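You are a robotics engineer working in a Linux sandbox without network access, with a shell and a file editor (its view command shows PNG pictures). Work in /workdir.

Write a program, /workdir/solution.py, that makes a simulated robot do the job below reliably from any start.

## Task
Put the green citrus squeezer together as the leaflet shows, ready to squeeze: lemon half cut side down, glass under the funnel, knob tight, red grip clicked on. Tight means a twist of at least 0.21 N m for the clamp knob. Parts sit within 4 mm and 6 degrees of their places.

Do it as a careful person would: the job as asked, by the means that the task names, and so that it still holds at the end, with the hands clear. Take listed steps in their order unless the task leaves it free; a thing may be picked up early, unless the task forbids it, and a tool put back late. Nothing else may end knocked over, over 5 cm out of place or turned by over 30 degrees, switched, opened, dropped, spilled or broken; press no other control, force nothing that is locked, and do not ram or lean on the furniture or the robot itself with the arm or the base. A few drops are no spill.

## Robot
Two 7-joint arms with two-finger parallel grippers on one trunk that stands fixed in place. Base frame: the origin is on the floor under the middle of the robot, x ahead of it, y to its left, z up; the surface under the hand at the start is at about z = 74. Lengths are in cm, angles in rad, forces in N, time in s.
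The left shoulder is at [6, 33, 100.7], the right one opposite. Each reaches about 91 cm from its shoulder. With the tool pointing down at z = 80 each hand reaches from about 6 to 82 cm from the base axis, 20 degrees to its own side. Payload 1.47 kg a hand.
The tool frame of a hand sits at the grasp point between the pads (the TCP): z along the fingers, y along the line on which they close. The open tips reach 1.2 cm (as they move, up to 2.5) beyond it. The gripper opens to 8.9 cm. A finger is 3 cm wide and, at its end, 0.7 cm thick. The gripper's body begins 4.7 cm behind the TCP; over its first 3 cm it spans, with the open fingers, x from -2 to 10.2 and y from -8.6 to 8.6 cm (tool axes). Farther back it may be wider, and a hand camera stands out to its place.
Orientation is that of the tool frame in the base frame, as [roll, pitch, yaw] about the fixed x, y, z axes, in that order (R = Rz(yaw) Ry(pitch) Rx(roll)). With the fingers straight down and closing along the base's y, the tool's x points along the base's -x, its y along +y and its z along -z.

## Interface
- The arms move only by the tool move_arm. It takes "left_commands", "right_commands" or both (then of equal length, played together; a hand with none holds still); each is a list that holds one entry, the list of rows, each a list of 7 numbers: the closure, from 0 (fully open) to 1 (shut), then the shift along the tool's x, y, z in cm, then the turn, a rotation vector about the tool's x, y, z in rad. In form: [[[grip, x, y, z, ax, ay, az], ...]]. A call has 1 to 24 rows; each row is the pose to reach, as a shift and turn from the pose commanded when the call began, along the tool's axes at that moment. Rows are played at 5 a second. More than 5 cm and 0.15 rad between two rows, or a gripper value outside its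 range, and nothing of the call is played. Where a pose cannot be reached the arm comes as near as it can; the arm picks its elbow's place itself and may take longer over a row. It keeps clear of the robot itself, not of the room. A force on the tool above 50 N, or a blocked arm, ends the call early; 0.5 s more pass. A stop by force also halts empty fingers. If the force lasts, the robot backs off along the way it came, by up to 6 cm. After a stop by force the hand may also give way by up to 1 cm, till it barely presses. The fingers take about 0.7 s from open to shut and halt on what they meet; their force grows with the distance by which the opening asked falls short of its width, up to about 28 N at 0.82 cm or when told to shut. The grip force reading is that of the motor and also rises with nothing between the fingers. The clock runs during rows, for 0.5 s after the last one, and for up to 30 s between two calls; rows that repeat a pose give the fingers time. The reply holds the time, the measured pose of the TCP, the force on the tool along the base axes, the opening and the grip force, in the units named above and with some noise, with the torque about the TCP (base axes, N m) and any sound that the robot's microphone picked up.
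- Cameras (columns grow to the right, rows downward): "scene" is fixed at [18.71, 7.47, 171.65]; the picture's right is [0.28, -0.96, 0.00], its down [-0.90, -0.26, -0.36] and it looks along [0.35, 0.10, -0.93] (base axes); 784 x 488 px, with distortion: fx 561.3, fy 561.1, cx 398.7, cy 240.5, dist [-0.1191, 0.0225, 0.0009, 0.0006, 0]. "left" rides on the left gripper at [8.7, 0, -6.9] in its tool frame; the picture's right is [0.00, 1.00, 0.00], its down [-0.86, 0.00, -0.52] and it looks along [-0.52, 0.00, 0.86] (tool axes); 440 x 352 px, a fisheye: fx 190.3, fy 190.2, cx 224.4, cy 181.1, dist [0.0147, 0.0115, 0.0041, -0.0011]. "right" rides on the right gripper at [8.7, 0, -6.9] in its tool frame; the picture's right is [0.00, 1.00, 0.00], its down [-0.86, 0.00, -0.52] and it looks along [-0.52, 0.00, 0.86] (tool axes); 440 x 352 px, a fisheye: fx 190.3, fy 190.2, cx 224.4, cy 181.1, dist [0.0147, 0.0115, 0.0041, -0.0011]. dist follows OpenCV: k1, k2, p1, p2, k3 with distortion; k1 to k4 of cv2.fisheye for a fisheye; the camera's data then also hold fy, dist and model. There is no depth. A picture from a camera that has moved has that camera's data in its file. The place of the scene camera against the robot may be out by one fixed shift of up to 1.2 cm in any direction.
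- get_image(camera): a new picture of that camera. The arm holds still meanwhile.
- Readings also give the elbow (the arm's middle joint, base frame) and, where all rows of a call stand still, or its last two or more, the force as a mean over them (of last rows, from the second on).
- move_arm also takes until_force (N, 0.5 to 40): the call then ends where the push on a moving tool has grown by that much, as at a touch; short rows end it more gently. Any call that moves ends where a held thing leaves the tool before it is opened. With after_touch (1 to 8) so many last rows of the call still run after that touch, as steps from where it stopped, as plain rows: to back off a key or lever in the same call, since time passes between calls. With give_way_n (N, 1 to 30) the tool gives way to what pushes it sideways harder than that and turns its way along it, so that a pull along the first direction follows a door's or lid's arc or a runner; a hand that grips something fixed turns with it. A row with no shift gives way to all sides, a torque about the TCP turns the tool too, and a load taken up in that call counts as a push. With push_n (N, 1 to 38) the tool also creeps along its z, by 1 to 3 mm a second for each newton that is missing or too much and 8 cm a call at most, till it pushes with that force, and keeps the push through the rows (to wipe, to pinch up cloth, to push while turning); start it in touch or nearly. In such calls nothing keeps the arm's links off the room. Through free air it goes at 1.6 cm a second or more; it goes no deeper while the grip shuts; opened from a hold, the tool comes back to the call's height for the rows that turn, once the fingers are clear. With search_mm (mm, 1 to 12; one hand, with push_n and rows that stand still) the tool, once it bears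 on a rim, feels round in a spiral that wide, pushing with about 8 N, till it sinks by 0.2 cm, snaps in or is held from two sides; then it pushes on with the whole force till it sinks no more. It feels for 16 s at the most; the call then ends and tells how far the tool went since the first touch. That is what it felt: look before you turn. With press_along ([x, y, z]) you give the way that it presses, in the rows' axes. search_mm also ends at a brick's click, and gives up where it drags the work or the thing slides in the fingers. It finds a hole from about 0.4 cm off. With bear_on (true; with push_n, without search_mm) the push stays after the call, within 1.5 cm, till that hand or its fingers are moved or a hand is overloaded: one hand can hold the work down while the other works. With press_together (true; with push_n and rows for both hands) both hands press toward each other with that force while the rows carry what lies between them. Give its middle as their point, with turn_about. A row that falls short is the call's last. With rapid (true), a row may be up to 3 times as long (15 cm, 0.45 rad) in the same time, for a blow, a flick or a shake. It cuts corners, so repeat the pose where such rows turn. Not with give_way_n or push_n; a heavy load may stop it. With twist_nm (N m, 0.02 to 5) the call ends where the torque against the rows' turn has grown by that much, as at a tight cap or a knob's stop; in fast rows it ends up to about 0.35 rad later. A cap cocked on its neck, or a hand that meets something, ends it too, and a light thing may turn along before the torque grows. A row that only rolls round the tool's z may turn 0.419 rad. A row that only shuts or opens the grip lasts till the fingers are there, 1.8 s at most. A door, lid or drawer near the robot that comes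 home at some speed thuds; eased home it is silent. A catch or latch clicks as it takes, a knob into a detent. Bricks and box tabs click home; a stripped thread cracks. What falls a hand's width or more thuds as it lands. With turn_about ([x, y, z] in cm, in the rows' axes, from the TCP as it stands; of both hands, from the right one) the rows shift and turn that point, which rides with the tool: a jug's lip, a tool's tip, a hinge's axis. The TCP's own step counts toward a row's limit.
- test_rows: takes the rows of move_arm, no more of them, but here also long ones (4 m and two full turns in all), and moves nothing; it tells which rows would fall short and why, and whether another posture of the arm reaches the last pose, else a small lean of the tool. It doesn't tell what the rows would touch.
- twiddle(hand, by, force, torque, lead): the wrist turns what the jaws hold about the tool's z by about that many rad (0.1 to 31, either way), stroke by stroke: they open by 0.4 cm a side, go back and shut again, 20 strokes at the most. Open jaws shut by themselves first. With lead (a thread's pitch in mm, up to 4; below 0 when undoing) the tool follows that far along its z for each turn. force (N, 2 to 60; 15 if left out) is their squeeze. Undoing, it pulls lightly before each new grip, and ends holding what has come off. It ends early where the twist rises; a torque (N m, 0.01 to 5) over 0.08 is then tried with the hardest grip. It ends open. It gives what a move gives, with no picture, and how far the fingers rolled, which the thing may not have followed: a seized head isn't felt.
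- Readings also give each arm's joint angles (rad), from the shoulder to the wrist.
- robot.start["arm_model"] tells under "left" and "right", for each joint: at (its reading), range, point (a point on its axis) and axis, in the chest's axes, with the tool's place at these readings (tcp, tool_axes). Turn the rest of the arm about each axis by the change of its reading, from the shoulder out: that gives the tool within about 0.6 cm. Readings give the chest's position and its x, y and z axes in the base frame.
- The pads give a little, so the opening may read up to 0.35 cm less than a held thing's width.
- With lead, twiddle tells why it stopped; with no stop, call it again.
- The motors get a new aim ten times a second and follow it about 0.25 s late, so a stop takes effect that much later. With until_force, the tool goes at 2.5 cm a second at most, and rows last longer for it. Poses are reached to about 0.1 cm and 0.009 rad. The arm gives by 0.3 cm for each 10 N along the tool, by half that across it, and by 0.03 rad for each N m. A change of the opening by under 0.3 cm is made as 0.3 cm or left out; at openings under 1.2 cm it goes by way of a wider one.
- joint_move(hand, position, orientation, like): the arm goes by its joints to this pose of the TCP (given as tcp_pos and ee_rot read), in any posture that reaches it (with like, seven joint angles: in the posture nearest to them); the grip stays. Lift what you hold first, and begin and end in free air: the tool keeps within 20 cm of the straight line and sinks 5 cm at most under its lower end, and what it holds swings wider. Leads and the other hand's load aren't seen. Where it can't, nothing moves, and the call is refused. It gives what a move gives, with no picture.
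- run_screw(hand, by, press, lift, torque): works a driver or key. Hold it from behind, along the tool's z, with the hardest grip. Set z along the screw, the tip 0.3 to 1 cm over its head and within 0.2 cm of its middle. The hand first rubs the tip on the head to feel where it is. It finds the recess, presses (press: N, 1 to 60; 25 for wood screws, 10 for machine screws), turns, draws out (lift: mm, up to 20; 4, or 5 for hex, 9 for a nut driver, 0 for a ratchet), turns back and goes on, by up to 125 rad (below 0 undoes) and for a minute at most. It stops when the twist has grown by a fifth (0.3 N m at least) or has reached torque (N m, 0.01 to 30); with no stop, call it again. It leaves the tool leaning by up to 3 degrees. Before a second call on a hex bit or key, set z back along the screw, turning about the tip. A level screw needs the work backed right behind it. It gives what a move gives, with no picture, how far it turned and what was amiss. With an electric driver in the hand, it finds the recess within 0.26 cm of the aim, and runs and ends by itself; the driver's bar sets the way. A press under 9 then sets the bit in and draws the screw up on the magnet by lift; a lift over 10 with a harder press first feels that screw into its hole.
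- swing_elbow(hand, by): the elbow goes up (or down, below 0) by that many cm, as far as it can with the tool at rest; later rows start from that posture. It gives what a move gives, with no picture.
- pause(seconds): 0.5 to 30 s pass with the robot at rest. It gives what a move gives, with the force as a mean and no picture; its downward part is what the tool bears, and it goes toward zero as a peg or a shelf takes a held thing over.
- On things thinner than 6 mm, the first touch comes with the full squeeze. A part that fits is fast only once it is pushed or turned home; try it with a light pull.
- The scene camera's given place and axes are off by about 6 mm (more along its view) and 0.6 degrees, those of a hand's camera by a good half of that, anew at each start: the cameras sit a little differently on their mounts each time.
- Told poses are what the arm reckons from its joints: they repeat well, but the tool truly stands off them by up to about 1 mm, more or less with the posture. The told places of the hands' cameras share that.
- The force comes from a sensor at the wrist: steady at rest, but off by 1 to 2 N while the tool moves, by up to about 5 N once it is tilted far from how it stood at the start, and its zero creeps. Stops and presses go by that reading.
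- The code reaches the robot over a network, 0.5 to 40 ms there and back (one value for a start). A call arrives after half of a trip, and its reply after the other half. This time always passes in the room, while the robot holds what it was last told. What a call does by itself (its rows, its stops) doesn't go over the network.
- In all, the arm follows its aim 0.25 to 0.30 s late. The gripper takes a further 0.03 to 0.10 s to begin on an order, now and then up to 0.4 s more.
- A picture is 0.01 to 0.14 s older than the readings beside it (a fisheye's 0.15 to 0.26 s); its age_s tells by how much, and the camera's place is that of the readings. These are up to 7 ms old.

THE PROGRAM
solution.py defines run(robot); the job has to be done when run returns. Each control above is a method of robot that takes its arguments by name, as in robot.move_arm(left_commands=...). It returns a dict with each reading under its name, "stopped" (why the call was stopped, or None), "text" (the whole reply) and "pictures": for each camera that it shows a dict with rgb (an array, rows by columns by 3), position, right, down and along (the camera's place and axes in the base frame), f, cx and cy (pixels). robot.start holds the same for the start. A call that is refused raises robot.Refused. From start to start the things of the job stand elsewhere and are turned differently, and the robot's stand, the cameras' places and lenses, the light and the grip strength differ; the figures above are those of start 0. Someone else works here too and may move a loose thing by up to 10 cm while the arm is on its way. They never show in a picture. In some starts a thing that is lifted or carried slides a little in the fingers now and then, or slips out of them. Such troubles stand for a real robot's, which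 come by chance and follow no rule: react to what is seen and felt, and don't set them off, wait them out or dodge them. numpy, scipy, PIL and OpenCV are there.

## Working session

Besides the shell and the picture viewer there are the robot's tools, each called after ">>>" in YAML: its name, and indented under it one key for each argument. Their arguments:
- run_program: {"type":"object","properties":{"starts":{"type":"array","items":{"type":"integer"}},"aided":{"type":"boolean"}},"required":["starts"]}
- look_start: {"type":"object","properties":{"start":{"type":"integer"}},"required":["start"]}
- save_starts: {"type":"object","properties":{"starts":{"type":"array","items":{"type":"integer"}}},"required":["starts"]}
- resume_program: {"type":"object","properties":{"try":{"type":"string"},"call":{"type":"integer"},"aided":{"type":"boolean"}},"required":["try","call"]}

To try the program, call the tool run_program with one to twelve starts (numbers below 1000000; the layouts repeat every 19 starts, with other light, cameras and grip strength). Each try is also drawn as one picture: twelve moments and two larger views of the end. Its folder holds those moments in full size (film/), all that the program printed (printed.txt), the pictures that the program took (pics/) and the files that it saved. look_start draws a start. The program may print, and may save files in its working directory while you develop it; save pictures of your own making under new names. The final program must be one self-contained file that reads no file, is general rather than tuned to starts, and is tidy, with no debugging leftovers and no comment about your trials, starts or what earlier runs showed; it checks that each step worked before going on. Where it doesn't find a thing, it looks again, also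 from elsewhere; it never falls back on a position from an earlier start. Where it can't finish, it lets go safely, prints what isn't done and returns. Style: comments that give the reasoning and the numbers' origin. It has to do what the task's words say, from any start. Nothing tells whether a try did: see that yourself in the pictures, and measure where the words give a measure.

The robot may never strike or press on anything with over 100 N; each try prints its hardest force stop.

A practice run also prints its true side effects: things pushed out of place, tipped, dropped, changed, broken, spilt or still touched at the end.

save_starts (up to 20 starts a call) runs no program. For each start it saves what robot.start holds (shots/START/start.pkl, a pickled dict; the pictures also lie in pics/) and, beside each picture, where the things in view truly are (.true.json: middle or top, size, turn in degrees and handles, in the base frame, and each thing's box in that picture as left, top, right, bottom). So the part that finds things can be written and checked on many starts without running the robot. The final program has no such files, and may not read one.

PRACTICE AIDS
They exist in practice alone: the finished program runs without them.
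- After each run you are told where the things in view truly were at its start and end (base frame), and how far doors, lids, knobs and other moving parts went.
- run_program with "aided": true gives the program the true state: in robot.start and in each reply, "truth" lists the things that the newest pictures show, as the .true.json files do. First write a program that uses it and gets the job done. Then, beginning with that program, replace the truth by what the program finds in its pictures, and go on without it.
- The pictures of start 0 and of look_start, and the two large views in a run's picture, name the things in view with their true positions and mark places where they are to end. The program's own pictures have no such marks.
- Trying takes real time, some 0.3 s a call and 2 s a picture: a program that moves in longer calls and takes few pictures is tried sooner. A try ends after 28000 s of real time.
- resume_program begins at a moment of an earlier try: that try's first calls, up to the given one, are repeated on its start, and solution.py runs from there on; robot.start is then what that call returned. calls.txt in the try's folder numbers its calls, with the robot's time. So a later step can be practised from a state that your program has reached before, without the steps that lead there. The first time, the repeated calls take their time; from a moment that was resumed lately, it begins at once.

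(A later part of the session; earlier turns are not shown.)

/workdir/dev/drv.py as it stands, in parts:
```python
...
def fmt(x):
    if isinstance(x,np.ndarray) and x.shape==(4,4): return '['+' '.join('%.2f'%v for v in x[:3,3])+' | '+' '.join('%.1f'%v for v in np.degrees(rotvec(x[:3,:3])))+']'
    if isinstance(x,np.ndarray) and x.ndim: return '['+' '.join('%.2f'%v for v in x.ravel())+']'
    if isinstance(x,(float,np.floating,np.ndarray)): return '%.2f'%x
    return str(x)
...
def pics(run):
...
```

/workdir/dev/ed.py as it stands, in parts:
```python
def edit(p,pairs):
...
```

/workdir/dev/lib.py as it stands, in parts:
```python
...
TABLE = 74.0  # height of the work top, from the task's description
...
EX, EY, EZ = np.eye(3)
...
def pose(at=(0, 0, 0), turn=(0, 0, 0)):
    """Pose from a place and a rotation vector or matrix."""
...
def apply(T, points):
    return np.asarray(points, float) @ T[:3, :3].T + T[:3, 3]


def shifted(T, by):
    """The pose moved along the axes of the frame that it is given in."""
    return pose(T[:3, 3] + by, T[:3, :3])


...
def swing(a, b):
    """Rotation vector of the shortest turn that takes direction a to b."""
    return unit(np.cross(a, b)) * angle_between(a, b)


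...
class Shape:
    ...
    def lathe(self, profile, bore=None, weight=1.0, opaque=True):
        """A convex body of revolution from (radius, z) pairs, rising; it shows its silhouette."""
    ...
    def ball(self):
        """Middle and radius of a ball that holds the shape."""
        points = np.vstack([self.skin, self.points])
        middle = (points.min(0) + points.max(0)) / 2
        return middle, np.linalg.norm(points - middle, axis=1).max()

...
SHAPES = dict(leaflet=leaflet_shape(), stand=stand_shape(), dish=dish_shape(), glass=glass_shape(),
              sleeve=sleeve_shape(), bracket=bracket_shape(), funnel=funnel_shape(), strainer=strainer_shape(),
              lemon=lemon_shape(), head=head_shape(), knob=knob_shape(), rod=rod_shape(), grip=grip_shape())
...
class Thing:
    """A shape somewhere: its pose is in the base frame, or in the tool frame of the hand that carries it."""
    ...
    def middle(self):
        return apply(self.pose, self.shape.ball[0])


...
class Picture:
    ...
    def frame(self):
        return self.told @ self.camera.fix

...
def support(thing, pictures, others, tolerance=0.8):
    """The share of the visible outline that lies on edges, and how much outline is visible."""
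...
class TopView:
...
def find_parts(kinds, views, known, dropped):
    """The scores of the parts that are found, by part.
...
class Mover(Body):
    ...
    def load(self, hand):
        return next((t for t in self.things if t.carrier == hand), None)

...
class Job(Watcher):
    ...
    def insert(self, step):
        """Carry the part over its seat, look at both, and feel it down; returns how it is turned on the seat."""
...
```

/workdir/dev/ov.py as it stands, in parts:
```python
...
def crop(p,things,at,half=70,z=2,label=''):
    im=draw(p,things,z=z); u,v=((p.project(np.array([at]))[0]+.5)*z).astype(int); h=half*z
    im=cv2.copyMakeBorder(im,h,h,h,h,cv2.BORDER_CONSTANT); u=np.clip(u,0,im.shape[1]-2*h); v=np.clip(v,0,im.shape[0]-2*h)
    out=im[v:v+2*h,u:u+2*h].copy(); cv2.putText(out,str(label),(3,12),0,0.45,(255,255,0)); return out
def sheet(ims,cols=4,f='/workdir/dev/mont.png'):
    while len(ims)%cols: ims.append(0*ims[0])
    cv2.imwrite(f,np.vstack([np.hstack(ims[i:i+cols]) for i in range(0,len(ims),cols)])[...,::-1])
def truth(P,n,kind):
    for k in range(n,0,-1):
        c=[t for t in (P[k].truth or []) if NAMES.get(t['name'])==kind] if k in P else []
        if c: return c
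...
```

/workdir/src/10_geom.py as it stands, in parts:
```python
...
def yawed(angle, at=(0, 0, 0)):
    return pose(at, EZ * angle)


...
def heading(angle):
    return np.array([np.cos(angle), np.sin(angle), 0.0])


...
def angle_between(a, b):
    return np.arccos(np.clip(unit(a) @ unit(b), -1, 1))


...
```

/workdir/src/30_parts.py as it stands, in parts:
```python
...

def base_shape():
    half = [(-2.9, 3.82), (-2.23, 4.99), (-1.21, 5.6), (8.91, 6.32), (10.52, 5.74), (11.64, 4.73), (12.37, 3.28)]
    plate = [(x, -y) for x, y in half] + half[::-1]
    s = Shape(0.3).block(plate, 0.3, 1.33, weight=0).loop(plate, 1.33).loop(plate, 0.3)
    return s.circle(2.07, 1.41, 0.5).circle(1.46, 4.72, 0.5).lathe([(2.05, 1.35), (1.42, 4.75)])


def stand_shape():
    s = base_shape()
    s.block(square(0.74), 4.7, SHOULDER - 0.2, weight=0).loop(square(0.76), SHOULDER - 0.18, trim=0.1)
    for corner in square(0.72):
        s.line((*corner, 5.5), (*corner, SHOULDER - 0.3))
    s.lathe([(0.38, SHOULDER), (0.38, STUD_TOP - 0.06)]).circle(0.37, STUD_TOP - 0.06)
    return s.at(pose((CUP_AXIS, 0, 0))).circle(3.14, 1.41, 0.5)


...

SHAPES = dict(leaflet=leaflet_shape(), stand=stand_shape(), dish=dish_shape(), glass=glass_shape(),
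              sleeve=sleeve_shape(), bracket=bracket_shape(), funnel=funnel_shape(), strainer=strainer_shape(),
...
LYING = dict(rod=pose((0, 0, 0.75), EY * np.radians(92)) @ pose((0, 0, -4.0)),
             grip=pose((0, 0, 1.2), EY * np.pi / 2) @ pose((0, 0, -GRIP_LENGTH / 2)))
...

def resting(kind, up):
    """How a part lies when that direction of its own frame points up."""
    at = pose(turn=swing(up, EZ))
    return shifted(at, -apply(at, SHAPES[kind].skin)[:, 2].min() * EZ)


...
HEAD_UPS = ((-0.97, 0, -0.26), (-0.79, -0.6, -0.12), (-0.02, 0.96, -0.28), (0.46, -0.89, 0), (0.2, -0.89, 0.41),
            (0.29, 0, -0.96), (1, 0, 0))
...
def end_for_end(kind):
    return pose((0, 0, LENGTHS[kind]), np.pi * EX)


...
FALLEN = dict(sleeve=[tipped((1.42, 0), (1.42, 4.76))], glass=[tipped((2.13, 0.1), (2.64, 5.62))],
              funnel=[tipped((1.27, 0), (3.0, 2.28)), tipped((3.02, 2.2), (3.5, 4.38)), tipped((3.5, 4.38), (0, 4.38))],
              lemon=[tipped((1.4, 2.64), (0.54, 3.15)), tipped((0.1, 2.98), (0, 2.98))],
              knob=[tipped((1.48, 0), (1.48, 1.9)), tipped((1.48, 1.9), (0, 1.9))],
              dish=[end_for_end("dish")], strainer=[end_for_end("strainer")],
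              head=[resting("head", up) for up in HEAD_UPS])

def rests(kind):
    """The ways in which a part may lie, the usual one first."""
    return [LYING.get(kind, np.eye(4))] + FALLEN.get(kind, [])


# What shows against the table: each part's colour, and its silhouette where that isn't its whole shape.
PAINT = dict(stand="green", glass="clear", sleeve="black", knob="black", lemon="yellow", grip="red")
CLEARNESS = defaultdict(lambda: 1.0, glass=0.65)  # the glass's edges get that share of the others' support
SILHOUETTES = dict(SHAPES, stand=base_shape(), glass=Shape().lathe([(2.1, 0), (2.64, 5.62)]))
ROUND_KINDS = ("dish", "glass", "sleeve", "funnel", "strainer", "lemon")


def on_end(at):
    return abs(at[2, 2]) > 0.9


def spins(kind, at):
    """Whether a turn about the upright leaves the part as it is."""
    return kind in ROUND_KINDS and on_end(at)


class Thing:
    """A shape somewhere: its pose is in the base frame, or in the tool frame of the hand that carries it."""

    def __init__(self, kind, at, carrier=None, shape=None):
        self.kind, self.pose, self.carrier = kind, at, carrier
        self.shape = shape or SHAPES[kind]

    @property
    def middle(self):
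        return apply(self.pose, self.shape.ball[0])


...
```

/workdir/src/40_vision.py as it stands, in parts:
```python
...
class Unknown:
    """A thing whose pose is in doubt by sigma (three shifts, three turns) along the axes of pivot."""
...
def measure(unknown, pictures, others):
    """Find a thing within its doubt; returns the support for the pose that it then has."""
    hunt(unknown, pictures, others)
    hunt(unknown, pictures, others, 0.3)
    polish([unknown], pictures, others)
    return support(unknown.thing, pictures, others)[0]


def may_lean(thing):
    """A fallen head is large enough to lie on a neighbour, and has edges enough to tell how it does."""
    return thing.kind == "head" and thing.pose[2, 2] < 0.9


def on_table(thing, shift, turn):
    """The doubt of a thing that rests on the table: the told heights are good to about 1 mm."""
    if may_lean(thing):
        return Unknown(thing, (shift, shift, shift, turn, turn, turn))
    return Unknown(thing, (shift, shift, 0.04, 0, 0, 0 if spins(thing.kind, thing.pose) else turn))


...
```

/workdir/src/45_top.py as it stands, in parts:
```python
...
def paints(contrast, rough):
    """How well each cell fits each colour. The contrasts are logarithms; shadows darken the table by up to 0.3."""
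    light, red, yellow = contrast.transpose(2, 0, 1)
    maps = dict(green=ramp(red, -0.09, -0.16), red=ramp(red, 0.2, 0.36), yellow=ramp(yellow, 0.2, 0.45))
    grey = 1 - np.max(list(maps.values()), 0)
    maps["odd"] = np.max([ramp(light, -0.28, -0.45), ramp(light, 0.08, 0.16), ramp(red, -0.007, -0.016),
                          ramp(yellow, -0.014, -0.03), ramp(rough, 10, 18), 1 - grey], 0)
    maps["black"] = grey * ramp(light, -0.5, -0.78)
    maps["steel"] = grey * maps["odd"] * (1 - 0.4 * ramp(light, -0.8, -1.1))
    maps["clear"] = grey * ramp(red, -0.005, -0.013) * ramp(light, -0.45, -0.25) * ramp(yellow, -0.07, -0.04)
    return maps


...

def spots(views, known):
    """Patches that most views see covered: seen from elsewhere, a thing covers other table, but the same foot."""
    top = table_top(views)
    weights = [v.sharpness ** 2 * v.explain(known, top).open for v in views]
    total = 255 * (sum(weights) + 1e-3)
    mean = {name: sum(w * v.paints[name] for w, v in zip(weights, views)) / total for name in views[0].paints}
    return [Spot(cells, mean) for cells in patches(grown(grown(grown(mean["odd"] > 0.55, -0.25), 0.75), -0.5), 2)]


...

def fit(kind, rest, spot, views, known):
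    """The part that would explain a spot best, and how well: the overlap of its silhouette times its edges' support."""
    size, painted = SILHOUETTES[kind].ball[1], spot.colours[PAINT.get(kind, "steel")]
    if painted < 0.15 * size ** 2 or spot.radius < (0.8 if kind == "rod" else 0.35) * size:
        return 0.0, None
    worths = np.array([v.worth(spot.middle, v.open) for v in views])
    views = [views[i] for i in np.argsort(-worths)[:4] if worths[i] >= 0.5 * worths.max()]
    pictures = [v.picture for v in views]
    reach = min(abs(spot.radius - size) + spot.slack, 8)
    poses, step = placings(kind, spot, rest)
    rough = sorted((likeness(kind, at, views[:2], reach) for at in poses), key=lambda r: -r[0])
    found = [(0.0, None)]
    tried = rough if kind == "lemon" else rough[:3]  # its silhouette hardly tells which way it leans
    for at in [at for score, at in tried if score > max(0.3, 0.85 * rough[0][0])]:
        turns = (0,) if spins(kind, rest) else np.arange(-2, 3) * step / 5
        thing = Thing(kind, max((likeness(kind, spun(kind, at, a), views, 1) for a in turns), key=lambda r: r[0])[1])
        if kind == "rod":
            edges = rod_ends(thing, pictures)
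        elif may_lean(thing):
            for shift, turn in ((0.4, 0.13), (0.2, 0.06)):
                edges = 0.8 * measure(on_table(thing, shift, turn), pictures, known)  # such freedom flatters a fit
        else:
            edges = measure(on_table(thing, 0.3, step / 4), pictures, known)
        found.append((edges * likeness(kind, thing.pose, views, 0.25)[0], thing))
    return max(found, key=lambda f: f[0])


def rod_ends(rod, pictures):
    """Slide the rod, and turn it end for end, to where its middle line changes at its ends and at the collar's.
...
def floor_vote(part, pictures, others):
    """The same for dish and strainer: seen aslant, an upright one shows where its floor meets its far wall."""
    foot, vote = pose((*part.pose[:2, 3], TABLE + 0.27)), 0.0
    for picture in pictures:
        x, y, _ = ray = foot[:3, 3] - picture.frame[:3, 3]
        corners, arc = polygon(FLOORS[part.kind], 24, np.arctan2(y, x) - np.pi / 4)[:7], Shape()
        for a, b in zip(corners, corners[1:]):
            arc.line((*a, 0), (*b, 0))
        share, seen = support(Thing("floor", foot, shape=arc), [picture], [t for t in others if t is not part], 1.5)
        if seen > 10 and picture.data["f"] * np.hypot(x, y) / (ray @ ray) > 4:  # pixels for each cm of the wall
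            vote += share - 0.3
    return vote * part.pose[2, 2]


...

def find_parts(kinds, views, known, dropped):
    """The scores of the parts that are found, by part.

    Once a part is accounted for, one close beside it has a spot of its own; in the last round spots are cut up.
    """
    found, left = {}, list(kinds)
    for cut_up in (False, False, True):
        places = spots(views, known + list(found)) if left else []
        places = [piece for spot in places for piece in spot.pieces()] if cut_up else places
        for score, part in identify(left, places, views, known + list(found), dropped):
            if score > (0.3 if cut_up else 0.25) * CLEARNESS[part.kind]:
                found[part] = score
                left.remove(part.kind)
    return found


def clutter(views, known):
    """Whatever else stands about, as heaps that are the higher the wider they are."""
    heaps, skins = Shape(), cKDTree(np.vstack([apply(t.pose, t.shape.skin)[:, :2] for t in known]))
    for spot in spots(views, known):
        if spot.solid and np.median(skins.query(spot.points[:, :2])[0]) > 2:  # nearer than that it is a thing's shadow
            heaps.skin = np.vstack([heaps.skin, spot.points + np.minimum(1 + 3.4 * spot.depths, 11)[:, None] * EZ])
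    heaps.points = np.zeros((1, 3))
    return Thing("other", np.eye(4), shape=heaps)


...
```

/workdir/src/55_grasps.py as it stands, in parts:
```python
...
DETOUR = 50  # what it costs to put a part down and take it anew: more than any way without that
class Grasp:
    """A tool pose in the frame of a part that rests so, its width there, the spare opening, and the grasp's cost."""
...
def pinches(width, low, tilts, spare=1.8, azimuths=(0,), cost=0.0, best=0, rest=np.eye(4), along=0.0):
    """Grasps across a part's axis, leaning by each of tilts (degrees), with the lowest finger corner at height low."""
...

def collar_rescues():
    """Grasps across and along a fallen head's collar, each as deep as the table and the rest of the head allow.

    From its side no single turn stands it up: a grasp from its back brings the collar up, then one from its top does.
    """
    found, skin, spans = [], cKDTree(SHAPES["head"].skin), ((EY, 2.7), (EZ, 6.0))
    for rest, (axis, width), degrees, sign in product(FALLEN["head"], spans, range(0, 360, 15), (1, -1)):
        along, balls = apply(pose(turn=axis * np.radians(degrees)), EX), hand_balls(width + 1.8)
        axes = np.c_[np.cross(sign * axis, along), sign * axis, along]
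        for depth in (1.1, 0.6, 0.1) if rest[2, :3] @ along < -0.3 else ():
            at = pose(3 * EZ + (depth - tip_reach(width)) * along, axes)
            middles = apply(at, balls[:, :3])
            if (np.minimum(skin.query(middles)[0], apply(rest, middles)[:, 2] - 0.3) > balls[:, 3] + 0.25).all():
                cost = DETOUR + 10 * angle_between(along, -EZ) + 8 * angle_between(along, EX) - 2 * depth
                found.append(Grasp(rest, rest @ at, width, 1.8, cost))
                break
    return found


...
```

>>> run_program:
  starts: [200,203]
  aided: true

```text
start 200: the program ran to its end; ended at 634 s after 246 calls; force stops 0; side effects: none; picture: runs/081_start200/film.png
truly, at the start (base frame, cm): squeezer stand middle [57.8, -0.5, 85.8], turned -90.0 degrees; drip dish middle [36.9, 18.1, 74.7], turned 149.0 degrees; juice glass middle [36.0, 28.0, 76.8], turned -3.0 degrees; spacer sleeve middle [58.6, 10.1, 76.4], turned -49.0 degrees; spacer sleeve middle [69.3, 12.1, 76.4], turned -23.0 degrees; funnel bracket middle [59.8, 31.4, 74.9], turned -82.0 degrees; juice funnel middle [54.5, 18.6, 76.2], turned 13.0 degrees; round strainer middle [42.4, -12.6, 74.8], turned 180.0 degrees; small lemon half middle [42.4, -24.1, 75.7], turned -34.0 degrees; squeezer head middle [54.0, -17.9, 78.1], turned -112.0 degrees; lever rod middle [68.5, -24.2, 74.7], turned 86.0 degrees; clamp knob middle [55.3, -29.1, 75.0], turned 169.0 degrees; lever grip middle [39.2, -0.2, 75.2], turned 70.0 degrees; crank knob middle [41.2, 45.5, 75.6], turned -90.0 degrees; crown nut middle [50.2, 45.5, 74.8], turned -90.0 degrees; thumb nut middle [50.2, 52.0, 74.6], turned -90.0 degrees
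truly, at the end (base frame, cm): squeezer stand middle [57.8, -0.5, 85.8], turned -90.0 degrees; drip dish middle [36.3, -13.5, 74.7], turned -121.0 degrees; juice glass middle [36.0, 28.0, 76.8], turned -3.0 degrees; spacer sleeve middle [58.6, 10.1, 76.4], turned -49.0 degrees; spacer sleeve middle [71.5, 4.1, 76.4], turned -32.0 degrees; funnel bracket middle [54.7, 3.3, 76.6], turned -61.0 degrees; juice funnel middle [58.7, -5.7, 77.6], turned -153.0 degrees; round strainer middle [43.6, -0.5, 76.1], turned -33.0 degrees; small lemon half middle [59.2, -31.6, 76.5], turned 127.0 degrees; squeezer head middle [51.3, -30.6, 78.1], turned -162.0 degrees; lever rod middle [68.5, -24.2, 74.7], turned 86.0 degrees; clamp knob middle [55.8, -28.9, 75.0], turned 166.0 degrees; lever grip middle [39.5, 0.0, 75.2], turned 40.0 degrees; mill paddle middle [40.2, 56.0, 78.7], turned -90.0 degrees; crank knob middle [41.2, 45.5, 75.6], turned -90.0 degrees; thumb nut middle [50.2, 52.0, 74.6], turned -90.0 degrees
lemon 2.8 41; bracket 2.6 5; dish 1.5 18; funnel 3.6 0; sleeve ERR Moved('the sleeve not where expected'); strainer 2.1 26; head 4.1 0;

start 203: the program ran to its end; ended at 648 s after 248 calls; force stops 0; side effects: squeezer head on the floor; picture: runs/081_start203/film.png
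truly, at the start (base frame, cm): squeezer stand middle [56.0, 15.8, 85.8], turned 93.0 degrees; drip dish middle [37.1, 30.5, 74.7], turned 167.0 degrees; juice glass middle [41.4, 45.6, 76.8], turned 123.0 degrees; spacer sleeve middle [68.8, 15.0, 76.4], turned -42.0 degrees; spacer sleeve middle [44.8, 31.2, 76.4], turned 61.0 degrees; funnel bracket middle [66.2, 43.6, 74.9], turned 114.0 degrees; juice funnel middle [63.9, 30.6, 76.2], turned -130.0 degrees; round strainer middle [41.6, 20.3, 74.8], turned -148.0 degrees; small lemon half middle [36.5, -8.6, 75.7], turned 119.0 degrees; squeezer head middle [47.4, -23.8, 78.1], turned 167.0 degrees; lever rod middle [62.2, -3.5, 74.7], turned 103.0 degrees; clamp knob middle [37.9, 0.8, 75.0], turned -112.0 degrees; lever grip middle [69.2, -2.4, 75.2], turned 177.0 degrees; citrus squeezer leaflet middle [83.9, 14.2, 87.3], turned -89.0 degrees
truly, at the end (base frame, cm): squeezer stand middle [56.0, 15.8, 85.8], turned 93.0 degrees; drip dish middle [38.1, 30.2, 74.7], turned 168.0 degrees; juice glass middle [41.4, 45.6, 76.8], turned 123.0 degrees; spacer sleeve middle [68.8, 15.0, 76.4], turned -42.0 degrees; spacer sleeve middle [44.8, 31.2, 76.4], turned 61.0 degrees; funnel bracket middle [40.5, 36.3, 75.6], turned -92.0 degrees; juice funnel middle [72.7, 40.6, 76.4], turned 15.0 degrees; round strainer middle [41.3, 18.8, 74.8], turned -151.0 degrees; small lemon half middle [36.5, 4.0, 76.7], turned 137.0 degrees; lever rod middle [41.4, 22.7, 74.7], turned 83.0 degrees; clamp knob middle [37.9, 0.8, 75.0], turned -112.0 degrees; lever grip middle [56.2, 10.1, 76.6], turned -90.0 degrees; crank knob middle [41.2, 60.5, 75.6], turned -90.0 degrees; crown nut middle [50.2, 60.5, 74.8], turned -90.0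 degrees; mill paddle middle [40.2, 71.0, 78.7], turned -90.0 degrees; cup deck middle [55.7, -60.8, 75.7], turned -90.0 degrees
lemon 2.7 33; funnel 2.4 53; bracket 1.5 11; grip 2.6 90; rod 0.7 92; head -69.9 0; knob ERR Blocked('the knob not where expected');
```

```bash
cd /workdir && cat > dev/m1.py <<'E'
import sys; sys.path.insert(0,'/workdir/dev')
from ov import *
import lib,glob
def cases(pats=('081_*',)):
    for d in sorted(sum((glob.glob('/workdir/runs/'+p) for p in pats),[])):
        run=d.split('/')[-1]
        if not os.path.exists(d+'/cases.pkl'): continue
        b,P=pics(run); done=[]
        for kind,ns,tr in pickle.load(open(d+'/cases.pkl','rb')):
            if tr['centre'][2]>70 and ns:
                ps=[P[n] for n in ns]; known=[t for t in ps[-1].things if t.kind!='leaflet']+[t for t in ps[-1].things if t.kind=='leaflet'][:1]
                for k,c in done:
                    sh=SHAPES[k]; s=Shape().lathe([(sh.ball[1],0),(sh.ball[1],sh.ball[0][2]*2+1)],weight=0); s.points=np.zeros((1,3)); known.append(Thing('leaflet',pose((*c[:2],TABLE)),shape=s))
                yield run[-3:],kind,ps,known,tr
            done.append((kind,tr['centre']))
def extra():
    for run,kind,ns in (('079_start142','bracket',None),('079_start144','dish',None),('079_start146','funnel',(92,93,96,97))):
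        b,P=pics(run)
        if ns is None:
            l=[int(x.split()[1][1:]) for x in open(f'/workdir/runs/{run}/notes.txt') if 'DROP '+kind in x][-1]; ns=(l+1,l+2)
        ps=[P[n] for n in ns]; yield run[-3:],kind,ps,[t for t in ps[0].things if t.kind!=kind],truth(P,ns[1],kind)[0]
if __name__=='__main__':
    ims=[]; import itertools
    for run,kind,ps,known,tr in itertools.chain(cases(sys.argv[1].split(',')),extra() if len(sys.argv)>2 else ()):
        views=[TopView(p) for p in ps]; t0=time.process_time()
        f=find_parts([kind],views[:2],known,True); c=np.array(tr['centre'])
        out=[f"{s:.2f} e{support(t,ps,known)[0]:.2f} {fmt(c-t.middle)} tilt {np.degrees(np.arccos(t.pose[2,2])):.0f}" for t,s in f.items()]
        print(run,kind,len(ps),'z %.1f'%(c[2]-74),tr['tilt'],'|',out,'cpu %.0f'%(time.process_time()-t0),flush=True)
        ims.append(crop(ps[0],list(f),c,45,3,f'{run} {kind}'))
    sheet(ims,5)
E
export OMP_NUM_THREADS=1 OPENBLAS_NUM_THREADS=1; python3 dev/m1.py '081_*' x
```

```text
200 lemon 4 z 2.8 41 | ['0.50 e0.49 [0.20 -0.70 1.10] tilt 149'] cpu 2
200 bracket 4 z 2.6 5 | [] cpu 1
200 dish 4 z 1.5 18 | ['0.44 e0.40 [0.24 0.32 0.84] tilt 0'] cpu 0
200 funnel 4 z 3.6 0 | ['0.29 e0.33 [-0.63 -0.17 1.38] tilt 0'] cpu 1
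200 strainer 4 z 2.1 26 | ['0.30 e0.36 [-0.09 0.14 1.25] tilt 180'] cpu 0
200 head 4 z 4.1 0 | ['0.58 e0.60 [0.07 0.13 0.03] tilt 0'] cpu 5
203 lemon 4 z 2.7 33 | ['0.58 e0.49 [-0.22 0.95 1.00] tilt 149'] cpu 1
203 funnel 4 z 2.4 53 | ['0.43 e0.43 [-0.05 -0.11 0.07] tilt 53'] cpu 4
203 bracket 4 z 1.5 11 | ['0.37 e0.48 [0.09 -0.15 0.46] tilt 0'] cpu 1
203 grip 4 z 2.6 90 | [] cpu 0
203 rod 4 z 0.7 92 | [] cpu 0
142 bracket 2 z 2.0 12 | ['0.30 e0.43 [1.11 -0.47 1.06] tilt 0'] cpu 0
144 dish 2 z 2.5 0 | ['0.32 e0.54 [-19.04 -5.07 1.84] tilt 180'] cpu 0
146 funnel 4 z 2.5 53 | ['0.37 e0.50 [-0.06 -0.09 0.15] tilt 53'] cpu 1
```

View /workdir/dev/mont.png

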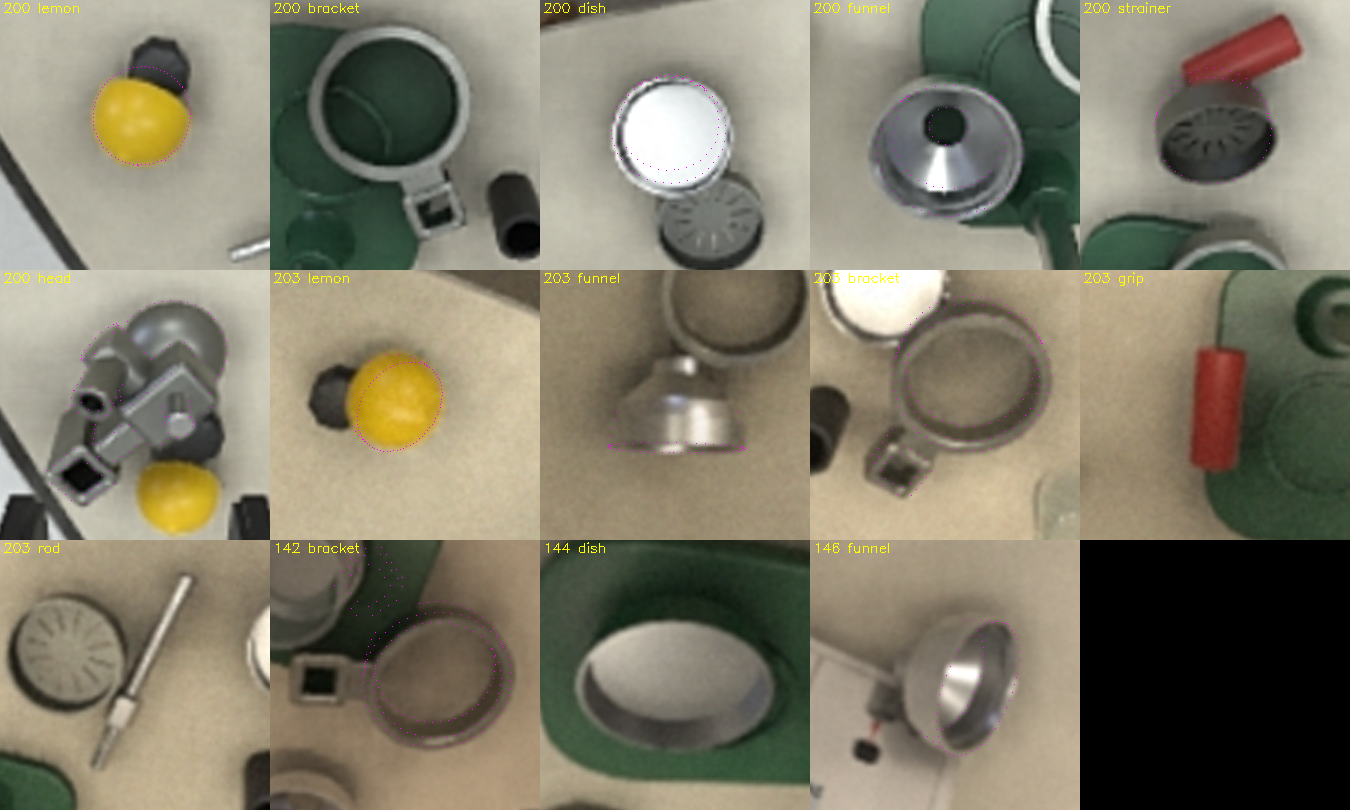

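```bash
cd /workdir && cp -r src dev/src_before_lodge && python3 - <<'E'
import sys; sys.path.insert(0,'dev')
from ed import edit
edit('src/30_parts.py',[
("""def base_shape():
    half =""","""def base_shape():
    half ="""),
("""def stand_shape():
    s = base_shape()
    s.block""","""def stand_shape(s):
    s.block"""),
("stand=stand_shape(), dish","stand=stand_shape(base_shape()), dish"),
("""def resting(kind, up):
    \"\"\"How a part lies when that direction of its own frame points up.\"\"\"
    at = pose(turn=swing(up, EZ))
    return shifted(at, -apply(at, SHAPES[kind].skin)[:, 2].min() * EZ)
""","""def grounded(kind, at):
    \"\"\"The pose raised or lowered until the part's lowest point is at 0.\"\"\"
    return shifted(at, -apply(at, SHAPES[kind].skin)[:, 2].min() * EZ)
"""),
("""head=[resting("head", up) for up in HEAD_UPS])""","""head=[grounded("head", pose(turn=swing(up, EZ))) for up in HEAD_UPS])"""),
("""    return [LYING.get(kind, np.eye(4))] + FALLEN.get(kind, [])
""","""    return [LYING.get(kind, np.eye(4))] + FALLEN.get(kind, [])


@lru_cache(None)
def lodgings(kind):
    \"\"\"Rough ways in which a part may lie that has fallen onto something: on the stand's foot, or propped up.\"\"\"
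    flat = rests(kind)[:1 if kind == "head" else None]
    if kind in ROUND_KINDS:
        tilted = [pose(turn=EY * angle) for angle in np.arange(0.3, np.pi, 0.36)]
    else:
        tilted = [pose(turn=0.3 * axis) @ rest for rest in flat for axis in (EX, EY, -EX, -EY)]
    return [shifted(rest, 1.35 * EZ) for rest in flat] + [grounded(kind, at) for at in tilted]
"""),
("""    return kind in ROUND_KINDS and on_end(at)
""","""    return kind in ROUND_KINDS and abs(at[2, 2]) > 0.99
"""),
])
edit('src/45_top.py',[
("""    maps["black"] =""","""    maps["part"] = maps["odd"] - maps["green"]  # what also shows against the stand's foot
    maps["black"] ="""),
("def spots(views, known):","def spots(views, known, paint=\"odd\"):"),
("""mean["odd"] > 0.55""","""mean[paint] > 0.55"""),
("def fit(kind, rest, spot, views, known):","def fit(kind, rest, spot, views, known, lodged=False):"),
("""        if kind == "rod":
            edges = rod_ends(thing, pictures)
        elif may_lean(thing):
            for shift, turn in ((0.4, 0.13), (0.2, 0.06)):
                edges = 0.8 * measure(on_table(thing, shift, turn), pictures, known)  # such freedom flatters a fit
""","""        if lodged or may_lean(thing):
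            for doubt in (1, 0.5):
                edges = 0.8 * measure(afloat(thing, 0.4 * doubt, 0.13 * doubt), pictures, known)  # freedom flatters
        elif kind == "rod":
            edges = rod_ends(thing, pictures)
"""),
("""def clutter(views""","""def find_lodged(kind, views, known):
    \"\"\"The best score and part of that kind among those that lie on the stand's foot or lean on a known thing.\"\"\"
    skins = cKDTree(np.vstack([apply(t.pose, t.shape.skin) for t in known if t.carrier is None]))
    bare = [Thing("column", t.pose, shape=COLUMN) if t.kind == "stand" else t for t in known]
    places = [spot for spot in spots(views, bare, "part") if skins.query(spot.points)[0].min() < 2.5]
    found = [fit(kind, rest, spot, views, known, True) for spot in places for rest in lodgings(kind)]
    return sorted((f for f in found if f[1]), key=lambda f: -f[0])


def clutter(views"""),
])
edit('src/40_vision.py',[
("""def on_table(thing""","""def afloat(thing, shift, turn):
    return Unknown(thing, (shift, shift, shift, turn, turn, turn))


def on_table(thing"""),
("""        return Unknown(thing, (shift, shift, shift, turn, turn, turn))
    return Unknown(thing, (shift, shift, 0.04""","""        return afloat(thing, shift, turn)
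    return Unknown(thing, (shift, shift, 0.04"""),
])
edit('src/30_parts.py',[("ROUND_KINDS = (","COLUMN = stand_shape(Shape().lathe([(2.05, 1.35), (1.42, 4.75)]))  # the stand without its foot\nROUND_KINDS = (")])
E
dev/mk.sh; cat > dev/m2.py <<'E'
from m1 import *
import itertools
ims=[]; nv=int(sys.argv[2])
for run,kind,ps,known,tr in itertools.chain(cases(sys.argv[1].split(',')),extra() if len(sys.argv)>3 else ()):
    views=[TopView(p) for p in ps]; t0=time.process_time(); c=np.array(tr['centre'])
    flat=find_parts([kind],views[:nv],known,True)
    f=find_lodged(kind,views[:nv],known)
    out=[f"{s:.2f} e{support(t,ps[:nv],known)[0]:.2f} {fmt(c-t.middle)} tilt {np.degrees(np.arccos(t.pose[2,2])):.0f} low {apply(t.pose,t.shape.skin)[:,2].min()-TABLE:.1f}" for s,t in f[:2]]
    print(run,kind,'z %.1f'%(c[2]-74),tr['tilt'],'flat %.2f'%max([0,*flat.values()]),'|',*out,'cpu %.0f'%(time.process_time()-t0),flush=True)
    ims.append(crop(ps[0],[t for s,t in f[:1]],c,45,3,f'{run} {kind}'))
sheet(ims,5)
E
export OMP_NUM_THREADS=1 OPENBLAS_NUM_THREADS=1; cd dev; python3 m2.py '081_*' 2 x
```

```text
200 lemon z 2.8 41 flat 0.50 | 0.66 e0.88 [0.17 -0.05 0.18] tilt 43 low -0.1 0.66 e0.88 [0.17 -0.06 0.17] tilt 43 low -0.1 cpu 17
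200 bracket z 2.6 5 flat 0.00 | 0.35 e0.73 [0.09 0.09 0.02] tilt 3 low 1.5 0.35 e0.73 [0.09 0.09 0.02] tilt 3 low 1.5 cpu 4
200 dish z 1.5 18 flat 0.44 | 0.54 e0.73 [0.05 0.05 -0.23] tilt 18 low 0.3 0.54 e0.73 [0.05 0.05 -0.22] tilt 18 low 0.3 cpu 5
200 funnel z 3.6 0 flat 0.29 | 0.47 e0.65 [0.06 0.06 -0.28] tilt 1 low 1.7 0.47 e0.64 [0.06 0.06 -0.31] tilt 1 low 1.7 cpu 5
200 strainer z 2.1 26 flat 0.30 | 0.43 e0.73 [0.05 0.02 -0.23] tilt 27 low 0.2 0.43 e0.73 [0.05 0.02 -0.23] tilt 27 low 0.2 cpu 5
200 head z 4.1 0 flat 0.58 | 0.46 e0.65 [0.07 0.12 0.00] tilt 0 low 0.0 0.46 e0.65 [0.07 0.12 0.00] tilt 0 low 0.0 cpu 9
203 lemon z 2.7 33 flat 0.58 | 0.63 e0.86 [-0.01 0.93 0.08] tilt 30 low 0.1 0.63 e0.86 [-0.52 0.67 1.79] tilt 164 low -0.6 cpu 18
203 funnel z 2.4 53 flat 0.43 | 0.38 e0.60 [0.16 0.38 -0.97] tilt 56 low 0.9 0.38 e0.59 [0.17 0.32 -0.90] tilt 56 low 0.8 cpu 9
203 bracket z 1.5 11 flat 0.37 | 0.46 e0.74 [0.04 -0.07 -0.03] tilt 11 low -0.1 0.46 e0.74 [0.04 -0.07 -0.02] tilt 11 low -0.1 cpu 4
203 grip z 2.6 90 flat 0.00 | 0.56 e0.75 [-0.05 -0.13 -0.12] tilt 89 low 1.5 0.56 e0.75 [-0.05 -0.14 -0.11] tilt 89 low 1.5 cpu 1
203 rod z 0.7 92 flat 0.00 | cpu 0
142 bracket z 2.0 12 flat 0.30 | 0.36 e0.65 [-0.07 0.13 -0.15] tilt 12 low 0.1 0.36 e0.65 [-0.07 0.13 -0.15] tilt 12 low 0.1 cpu 2
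144 dish z 2.5 0 flat 0.32 | 0.44 e0.68 [-0.05 0.03 -0.02] tilt 1 low 1.8 0.44 e0.67 [-0.05 0.03 -0.02] tilt 1 low 1.8 cpu 5
146 funnel z 2.5 53 flat 0.37 | 0.34 e0.56 [-0.10 0.05 -0.23] tilt 55 low 0.3 0.34 e0.56 [-0.09 0.06 -0.27] tilt 55 low 0.3 cpu 6
```

```bash
cd /workdir/dev; export OMP_NUM_THREADS=1 OPENBLAS_NUM_THREADS=1; python3 m2.py '081_*' 4; cat > m3.py <<'E'
from m1 import *
for run,kind,ps,known,tr in cases(('081_start203',)):
    if kind!='rod': continue
    views=[TopView(p) for p in ps]; c=np.array(tr['centre'])
    print([ (p.frame[:3,3]).round(0) for p in ps])
    for nv in (2,4):
      for sp in spots(views[:nv],known):
        if np.linalg.norm(sp.middle-c)<12: print(nv,sp.middle.round(1),round(sp.radius,1),round(sp.colours['steel'],1),fit('rod',rests('rod')[0],sp,views[:nv],known)[0])
    sheet([crop(ps[0],known,c,70,3),crop(ps[1],known,c,70,3)],2)
E
python3 m3.py
```

```text
200 lemon z 2.8 41 flat 0.49 | 0.66 e0.88 [0.16 -0.08 0.13] tilt 43 low -0.1 0.66 e0.88 [0.16 -0.07 0.13] tilt 43 low -0.1 cpu 31
200 bracket z 2.6 5 flat 0.00 | 0.34 e0.74 [0.06 0.07 -0.01] tilt 4 low 1.4 0.34 e0.74 [0.06 0.07 -0.01] tilt 4 low 1.4 cpu 10
200 dish z 1.5 18 flat 0.41 | 0.53 e0.72 [0.01 0.07 -0.14] tilt 17 low 0.2 0.53 e0.72 [0.01 0.07 -0.16] tilt 17 low 0.3 cpu 9
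200 funnel z 3.6 0 flat 0.00 | 0.43 e0.68 [-0.01 0.02 -0.03] tilt 0 low 1.4 0.31 e0.50 [-0.22 0.06 0.59] tilt 8 low 0.7 cpu 12
200 strainer z 2.1 26 flat 0.27 | 0.43 e0.72 [0.02 0.01 -0.21] tilt 27 low 0.2 0.43 e0.72 [0.02 0.01 -0.21] tilt 27 low 0.2 cpu 8
200 head z 4.1 0 flat 0.56 | 0.45 e0.63 [0.06 0.08 -0.08] tilt 0 low 0.1 0.45 e0.63 [0.06 0.08 -0.08] tilt 0 low 0.1 cpu 16
203 lemon z 2.7 33 flat 0.52 | 0.63 e0.84 [0.21 0.89 0.10] tilt 35 low -0.0 0.62 e0.83 [0.19 0.88 0.02] tilt 32 low 0.1 cpu 34
203 funnel z 2.4 53 flat 0.43 | 0.40 e0.53 [-6.42 10.64 -2.08] tilt 70 low 1.7 0.34 e0.53 [0.16 0.10 -0.66] tilt 55 low 0.6 cpu 15
203 bracket z 1.5 11 flat 0.37 | 0.42 e0.68 [0.03 -0.04 -0.13] tilt 12 low 0.0 0.42 e0.68 [0.03 -0.04 -0.13] tilt 12 low 0.0 cpu 6
203 grip z 2.6 90 flat 0.00 | 0.54 e0.74 [-0.05 -0.15 -0.10] tilt 87 low 1.4 0.54 e0.72 [-0.05 -0.13 -0.12] tilt 87 low 1.4 cpu 1
203 rod z 0.7 92 flat 0.00 | cpu 1
[array([ 30.,  24., 102.]), array([ 42.,  16., 102.]), array([38., 37., 98.]), array([32., 25., 98.])]
2 [37.6 23.4 74. ] 2.0 4.0 0.0
2 [40.9 16.9 74. ] 2.8 3.7 0.0
2 [46.2 22.5 74. ] 1.3 2.2 0.0
4 [37.6 23.2 74. ] 1.9 3.8 0.0
4 [41.9 16.1 74. ] 2.7 4.4 0.0
4 [45.9 22.4 74. ] 1.4 2.0 0.0
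```

View /workdir/dev/mont.png

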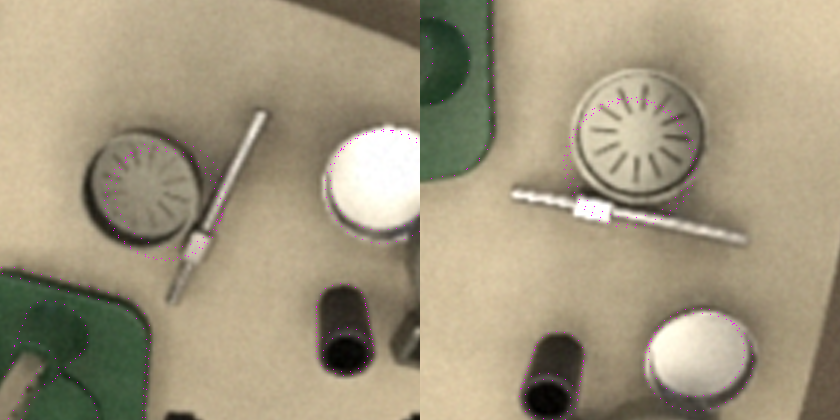

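```bash
cd /workdir && python3 - <<'E'
import sys; sys.path.insert(0,'dev')
from ed import edit
edit('src/30_parts.py',[
("""        tilted = [pose(turn=0.3 * axis) @ rest for rest in flat for axis in (EX, EY, -EX, -EY)]
""","""        axes = (EY, -EY, EX, -EX)[:4 if kind in ("bracket", "head") else 2]
        tilted = [pose(turn=0.3 * axis) @ rest for rest in flat for axis in axes]
"""),
("""class Thing:
""","""def lodged(part):
    \"\"\"Whether a part near the table lies otherwise than it would by itself.\"\"\"
    flat = any(abs(angle_between(part.pose[:3, 2], EZ) - angle_between(rest[:3, 2], EZ)) < 0.05
               and abs(part.pose[2, 3] - TABLE - rest[2, 3]) < 0.4 for rest in rests(part.kind))
    return not flat and part.middle[2] < TABLE + 7


class Thing:
"""),
])
edit('src/45_top.py',[
("""    if painted < 0.15 * size ** 2 or spot.radius < (0.8 if kind == "rod" else 0.35) * size:
""","""    least = 0.5 if propped else 1  # a neighbour may cover half of it
    if painted < 0.15 * least * size ** 2 or spot.radius < (0.8 if kind == "rod" else 0.35) * least * size:
"""),
("known, lodged=False):","known, propped=False):"),
("""        if lodged or may_lean(thing):
            for doubt in (1, 0.5):
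                edges = 0.8 * measure(afloat(thing, 0.4 * doubt, 0.13 * doubt), pictures, known)  # freedom flatters
        elif kind == "rod":
            edges = rod_ends(thing, pictures)
        else:
            edges = measure(on_table(thing, 0.3, step / 4), pictures, known)
""","""        if kind == "rod":
            edges = rod_ends(thing, pictures)
        if propped or may_lean(thing):
            for shift, turn in ((0.4, 0.13), (0.2, 0.06)):
                edges = 0.8 * measure(afloat(thing, shift, turn), pictures, known)  # such freedom flatters a fit
        elif kind != "rod":
            edges = measure(on_table(thing, 0.3, step / 4), pictures, known)
"""),
("""    foot, vote = pose((*part.pose[:2, 3], TABLE + 0.27)), 0.0
    for picture in pictures:
        x, y, _ = ray = foot[:3, 3] - picture.frame[:3, 3]
""","""    upright = part.pose if part.pose[2, 2] > 0 else part.pose @ end_for_end(part.kind)
    foot, vote = upright @ pose((0, 0, 0.27)), 0.0
    for picture in pictures:
        x, y, _ = ray = -apply(inv(foot), picture.frame[:3, 3])
"""),
("""    found = [fit(kind, rest, spot, views, known, True) for spot in places for rest in lodgings(kind)]
    return sorted((f for f in found if f[1]), key=lambda f: -f[0])
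""","""    found = [(0.0, None)]
    for score, part in (fit(kind, rest, spot, views, known, True) for spot in places for rest in lodgings(kind)):
        if part:
            skin = apply(part.pose, part.shape.skin)
            apart, above = skins.query(skin)[0], skin[:, 2] - TABLE
            borne = np.minimum(apart, above)[above < above.min() + 0.6].min() < 0.55
            found += [(score, part)] * bool(borne and apart.min() < 0.8 and above.min() > -0.35)
    return max(found, key=lambda f: f[0])
"""),
])
s=open('src/45_top.py').read()
a=s.index('def find_parts('); b=s.index('def find_lodged('); c=s.index('def clutter(')
fp=s[a:b].replace("""                left.remove(part.kind)
    return found""","""                left.remove(part.kind)
    for kind, flat in [(part.kind, part) for part in found] + [(kind, None) for kind in left] if dropped else ():
        score, part = find_lodged(kind, views, known + [p for p in found if p is not flat])
        if score > found.get(flat, 0.27 * CLEARNESS[kind]):
            found.pop(flat, None)
            found[part] = score
    return found""")
open('src/45_top.py','w').write(s[:a]+s[b:c]+fp+s[c:])
edit('src/55_grasps.py',[
("""def collar_rescues():""","""def by_wall(radius, width, low, middle=np.eye(4), sides=(0, np.pi)):
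    \"\"\"The last resort for a hemmed-in part: one finger inside it. The width counts what flat pads lose on the curve.\"\"\"
    found = [Grasp(np.eye(4), middle @ yawed(angle, radius * heading(angle + turn + np.pi / 2)) @ pinch.at, width, 1.8,
                   2 * DETOUR + pinch.cost)
             for angle, turn in sides for pinch in pinches(width, low, (0, 20, -20))]
    return found


def collar_rescues():"""),
])
E
sed -n '/^def yawed/,/^$/p;/^def heading/,/^$/p;/^def angle_between/,/^$/p' src/10_geom.py
```

```text
def yawed(angle, at=(0, 0, 0)):
    return pose(at, EZ * angle)

def heading(angle):
    return np.array([np.cos(angle), np.sin(angle), 0.0])

def angle_between(a, b):
    return np.arccos(np.clip(unit(a) @ unit(b), -1, 1))
```

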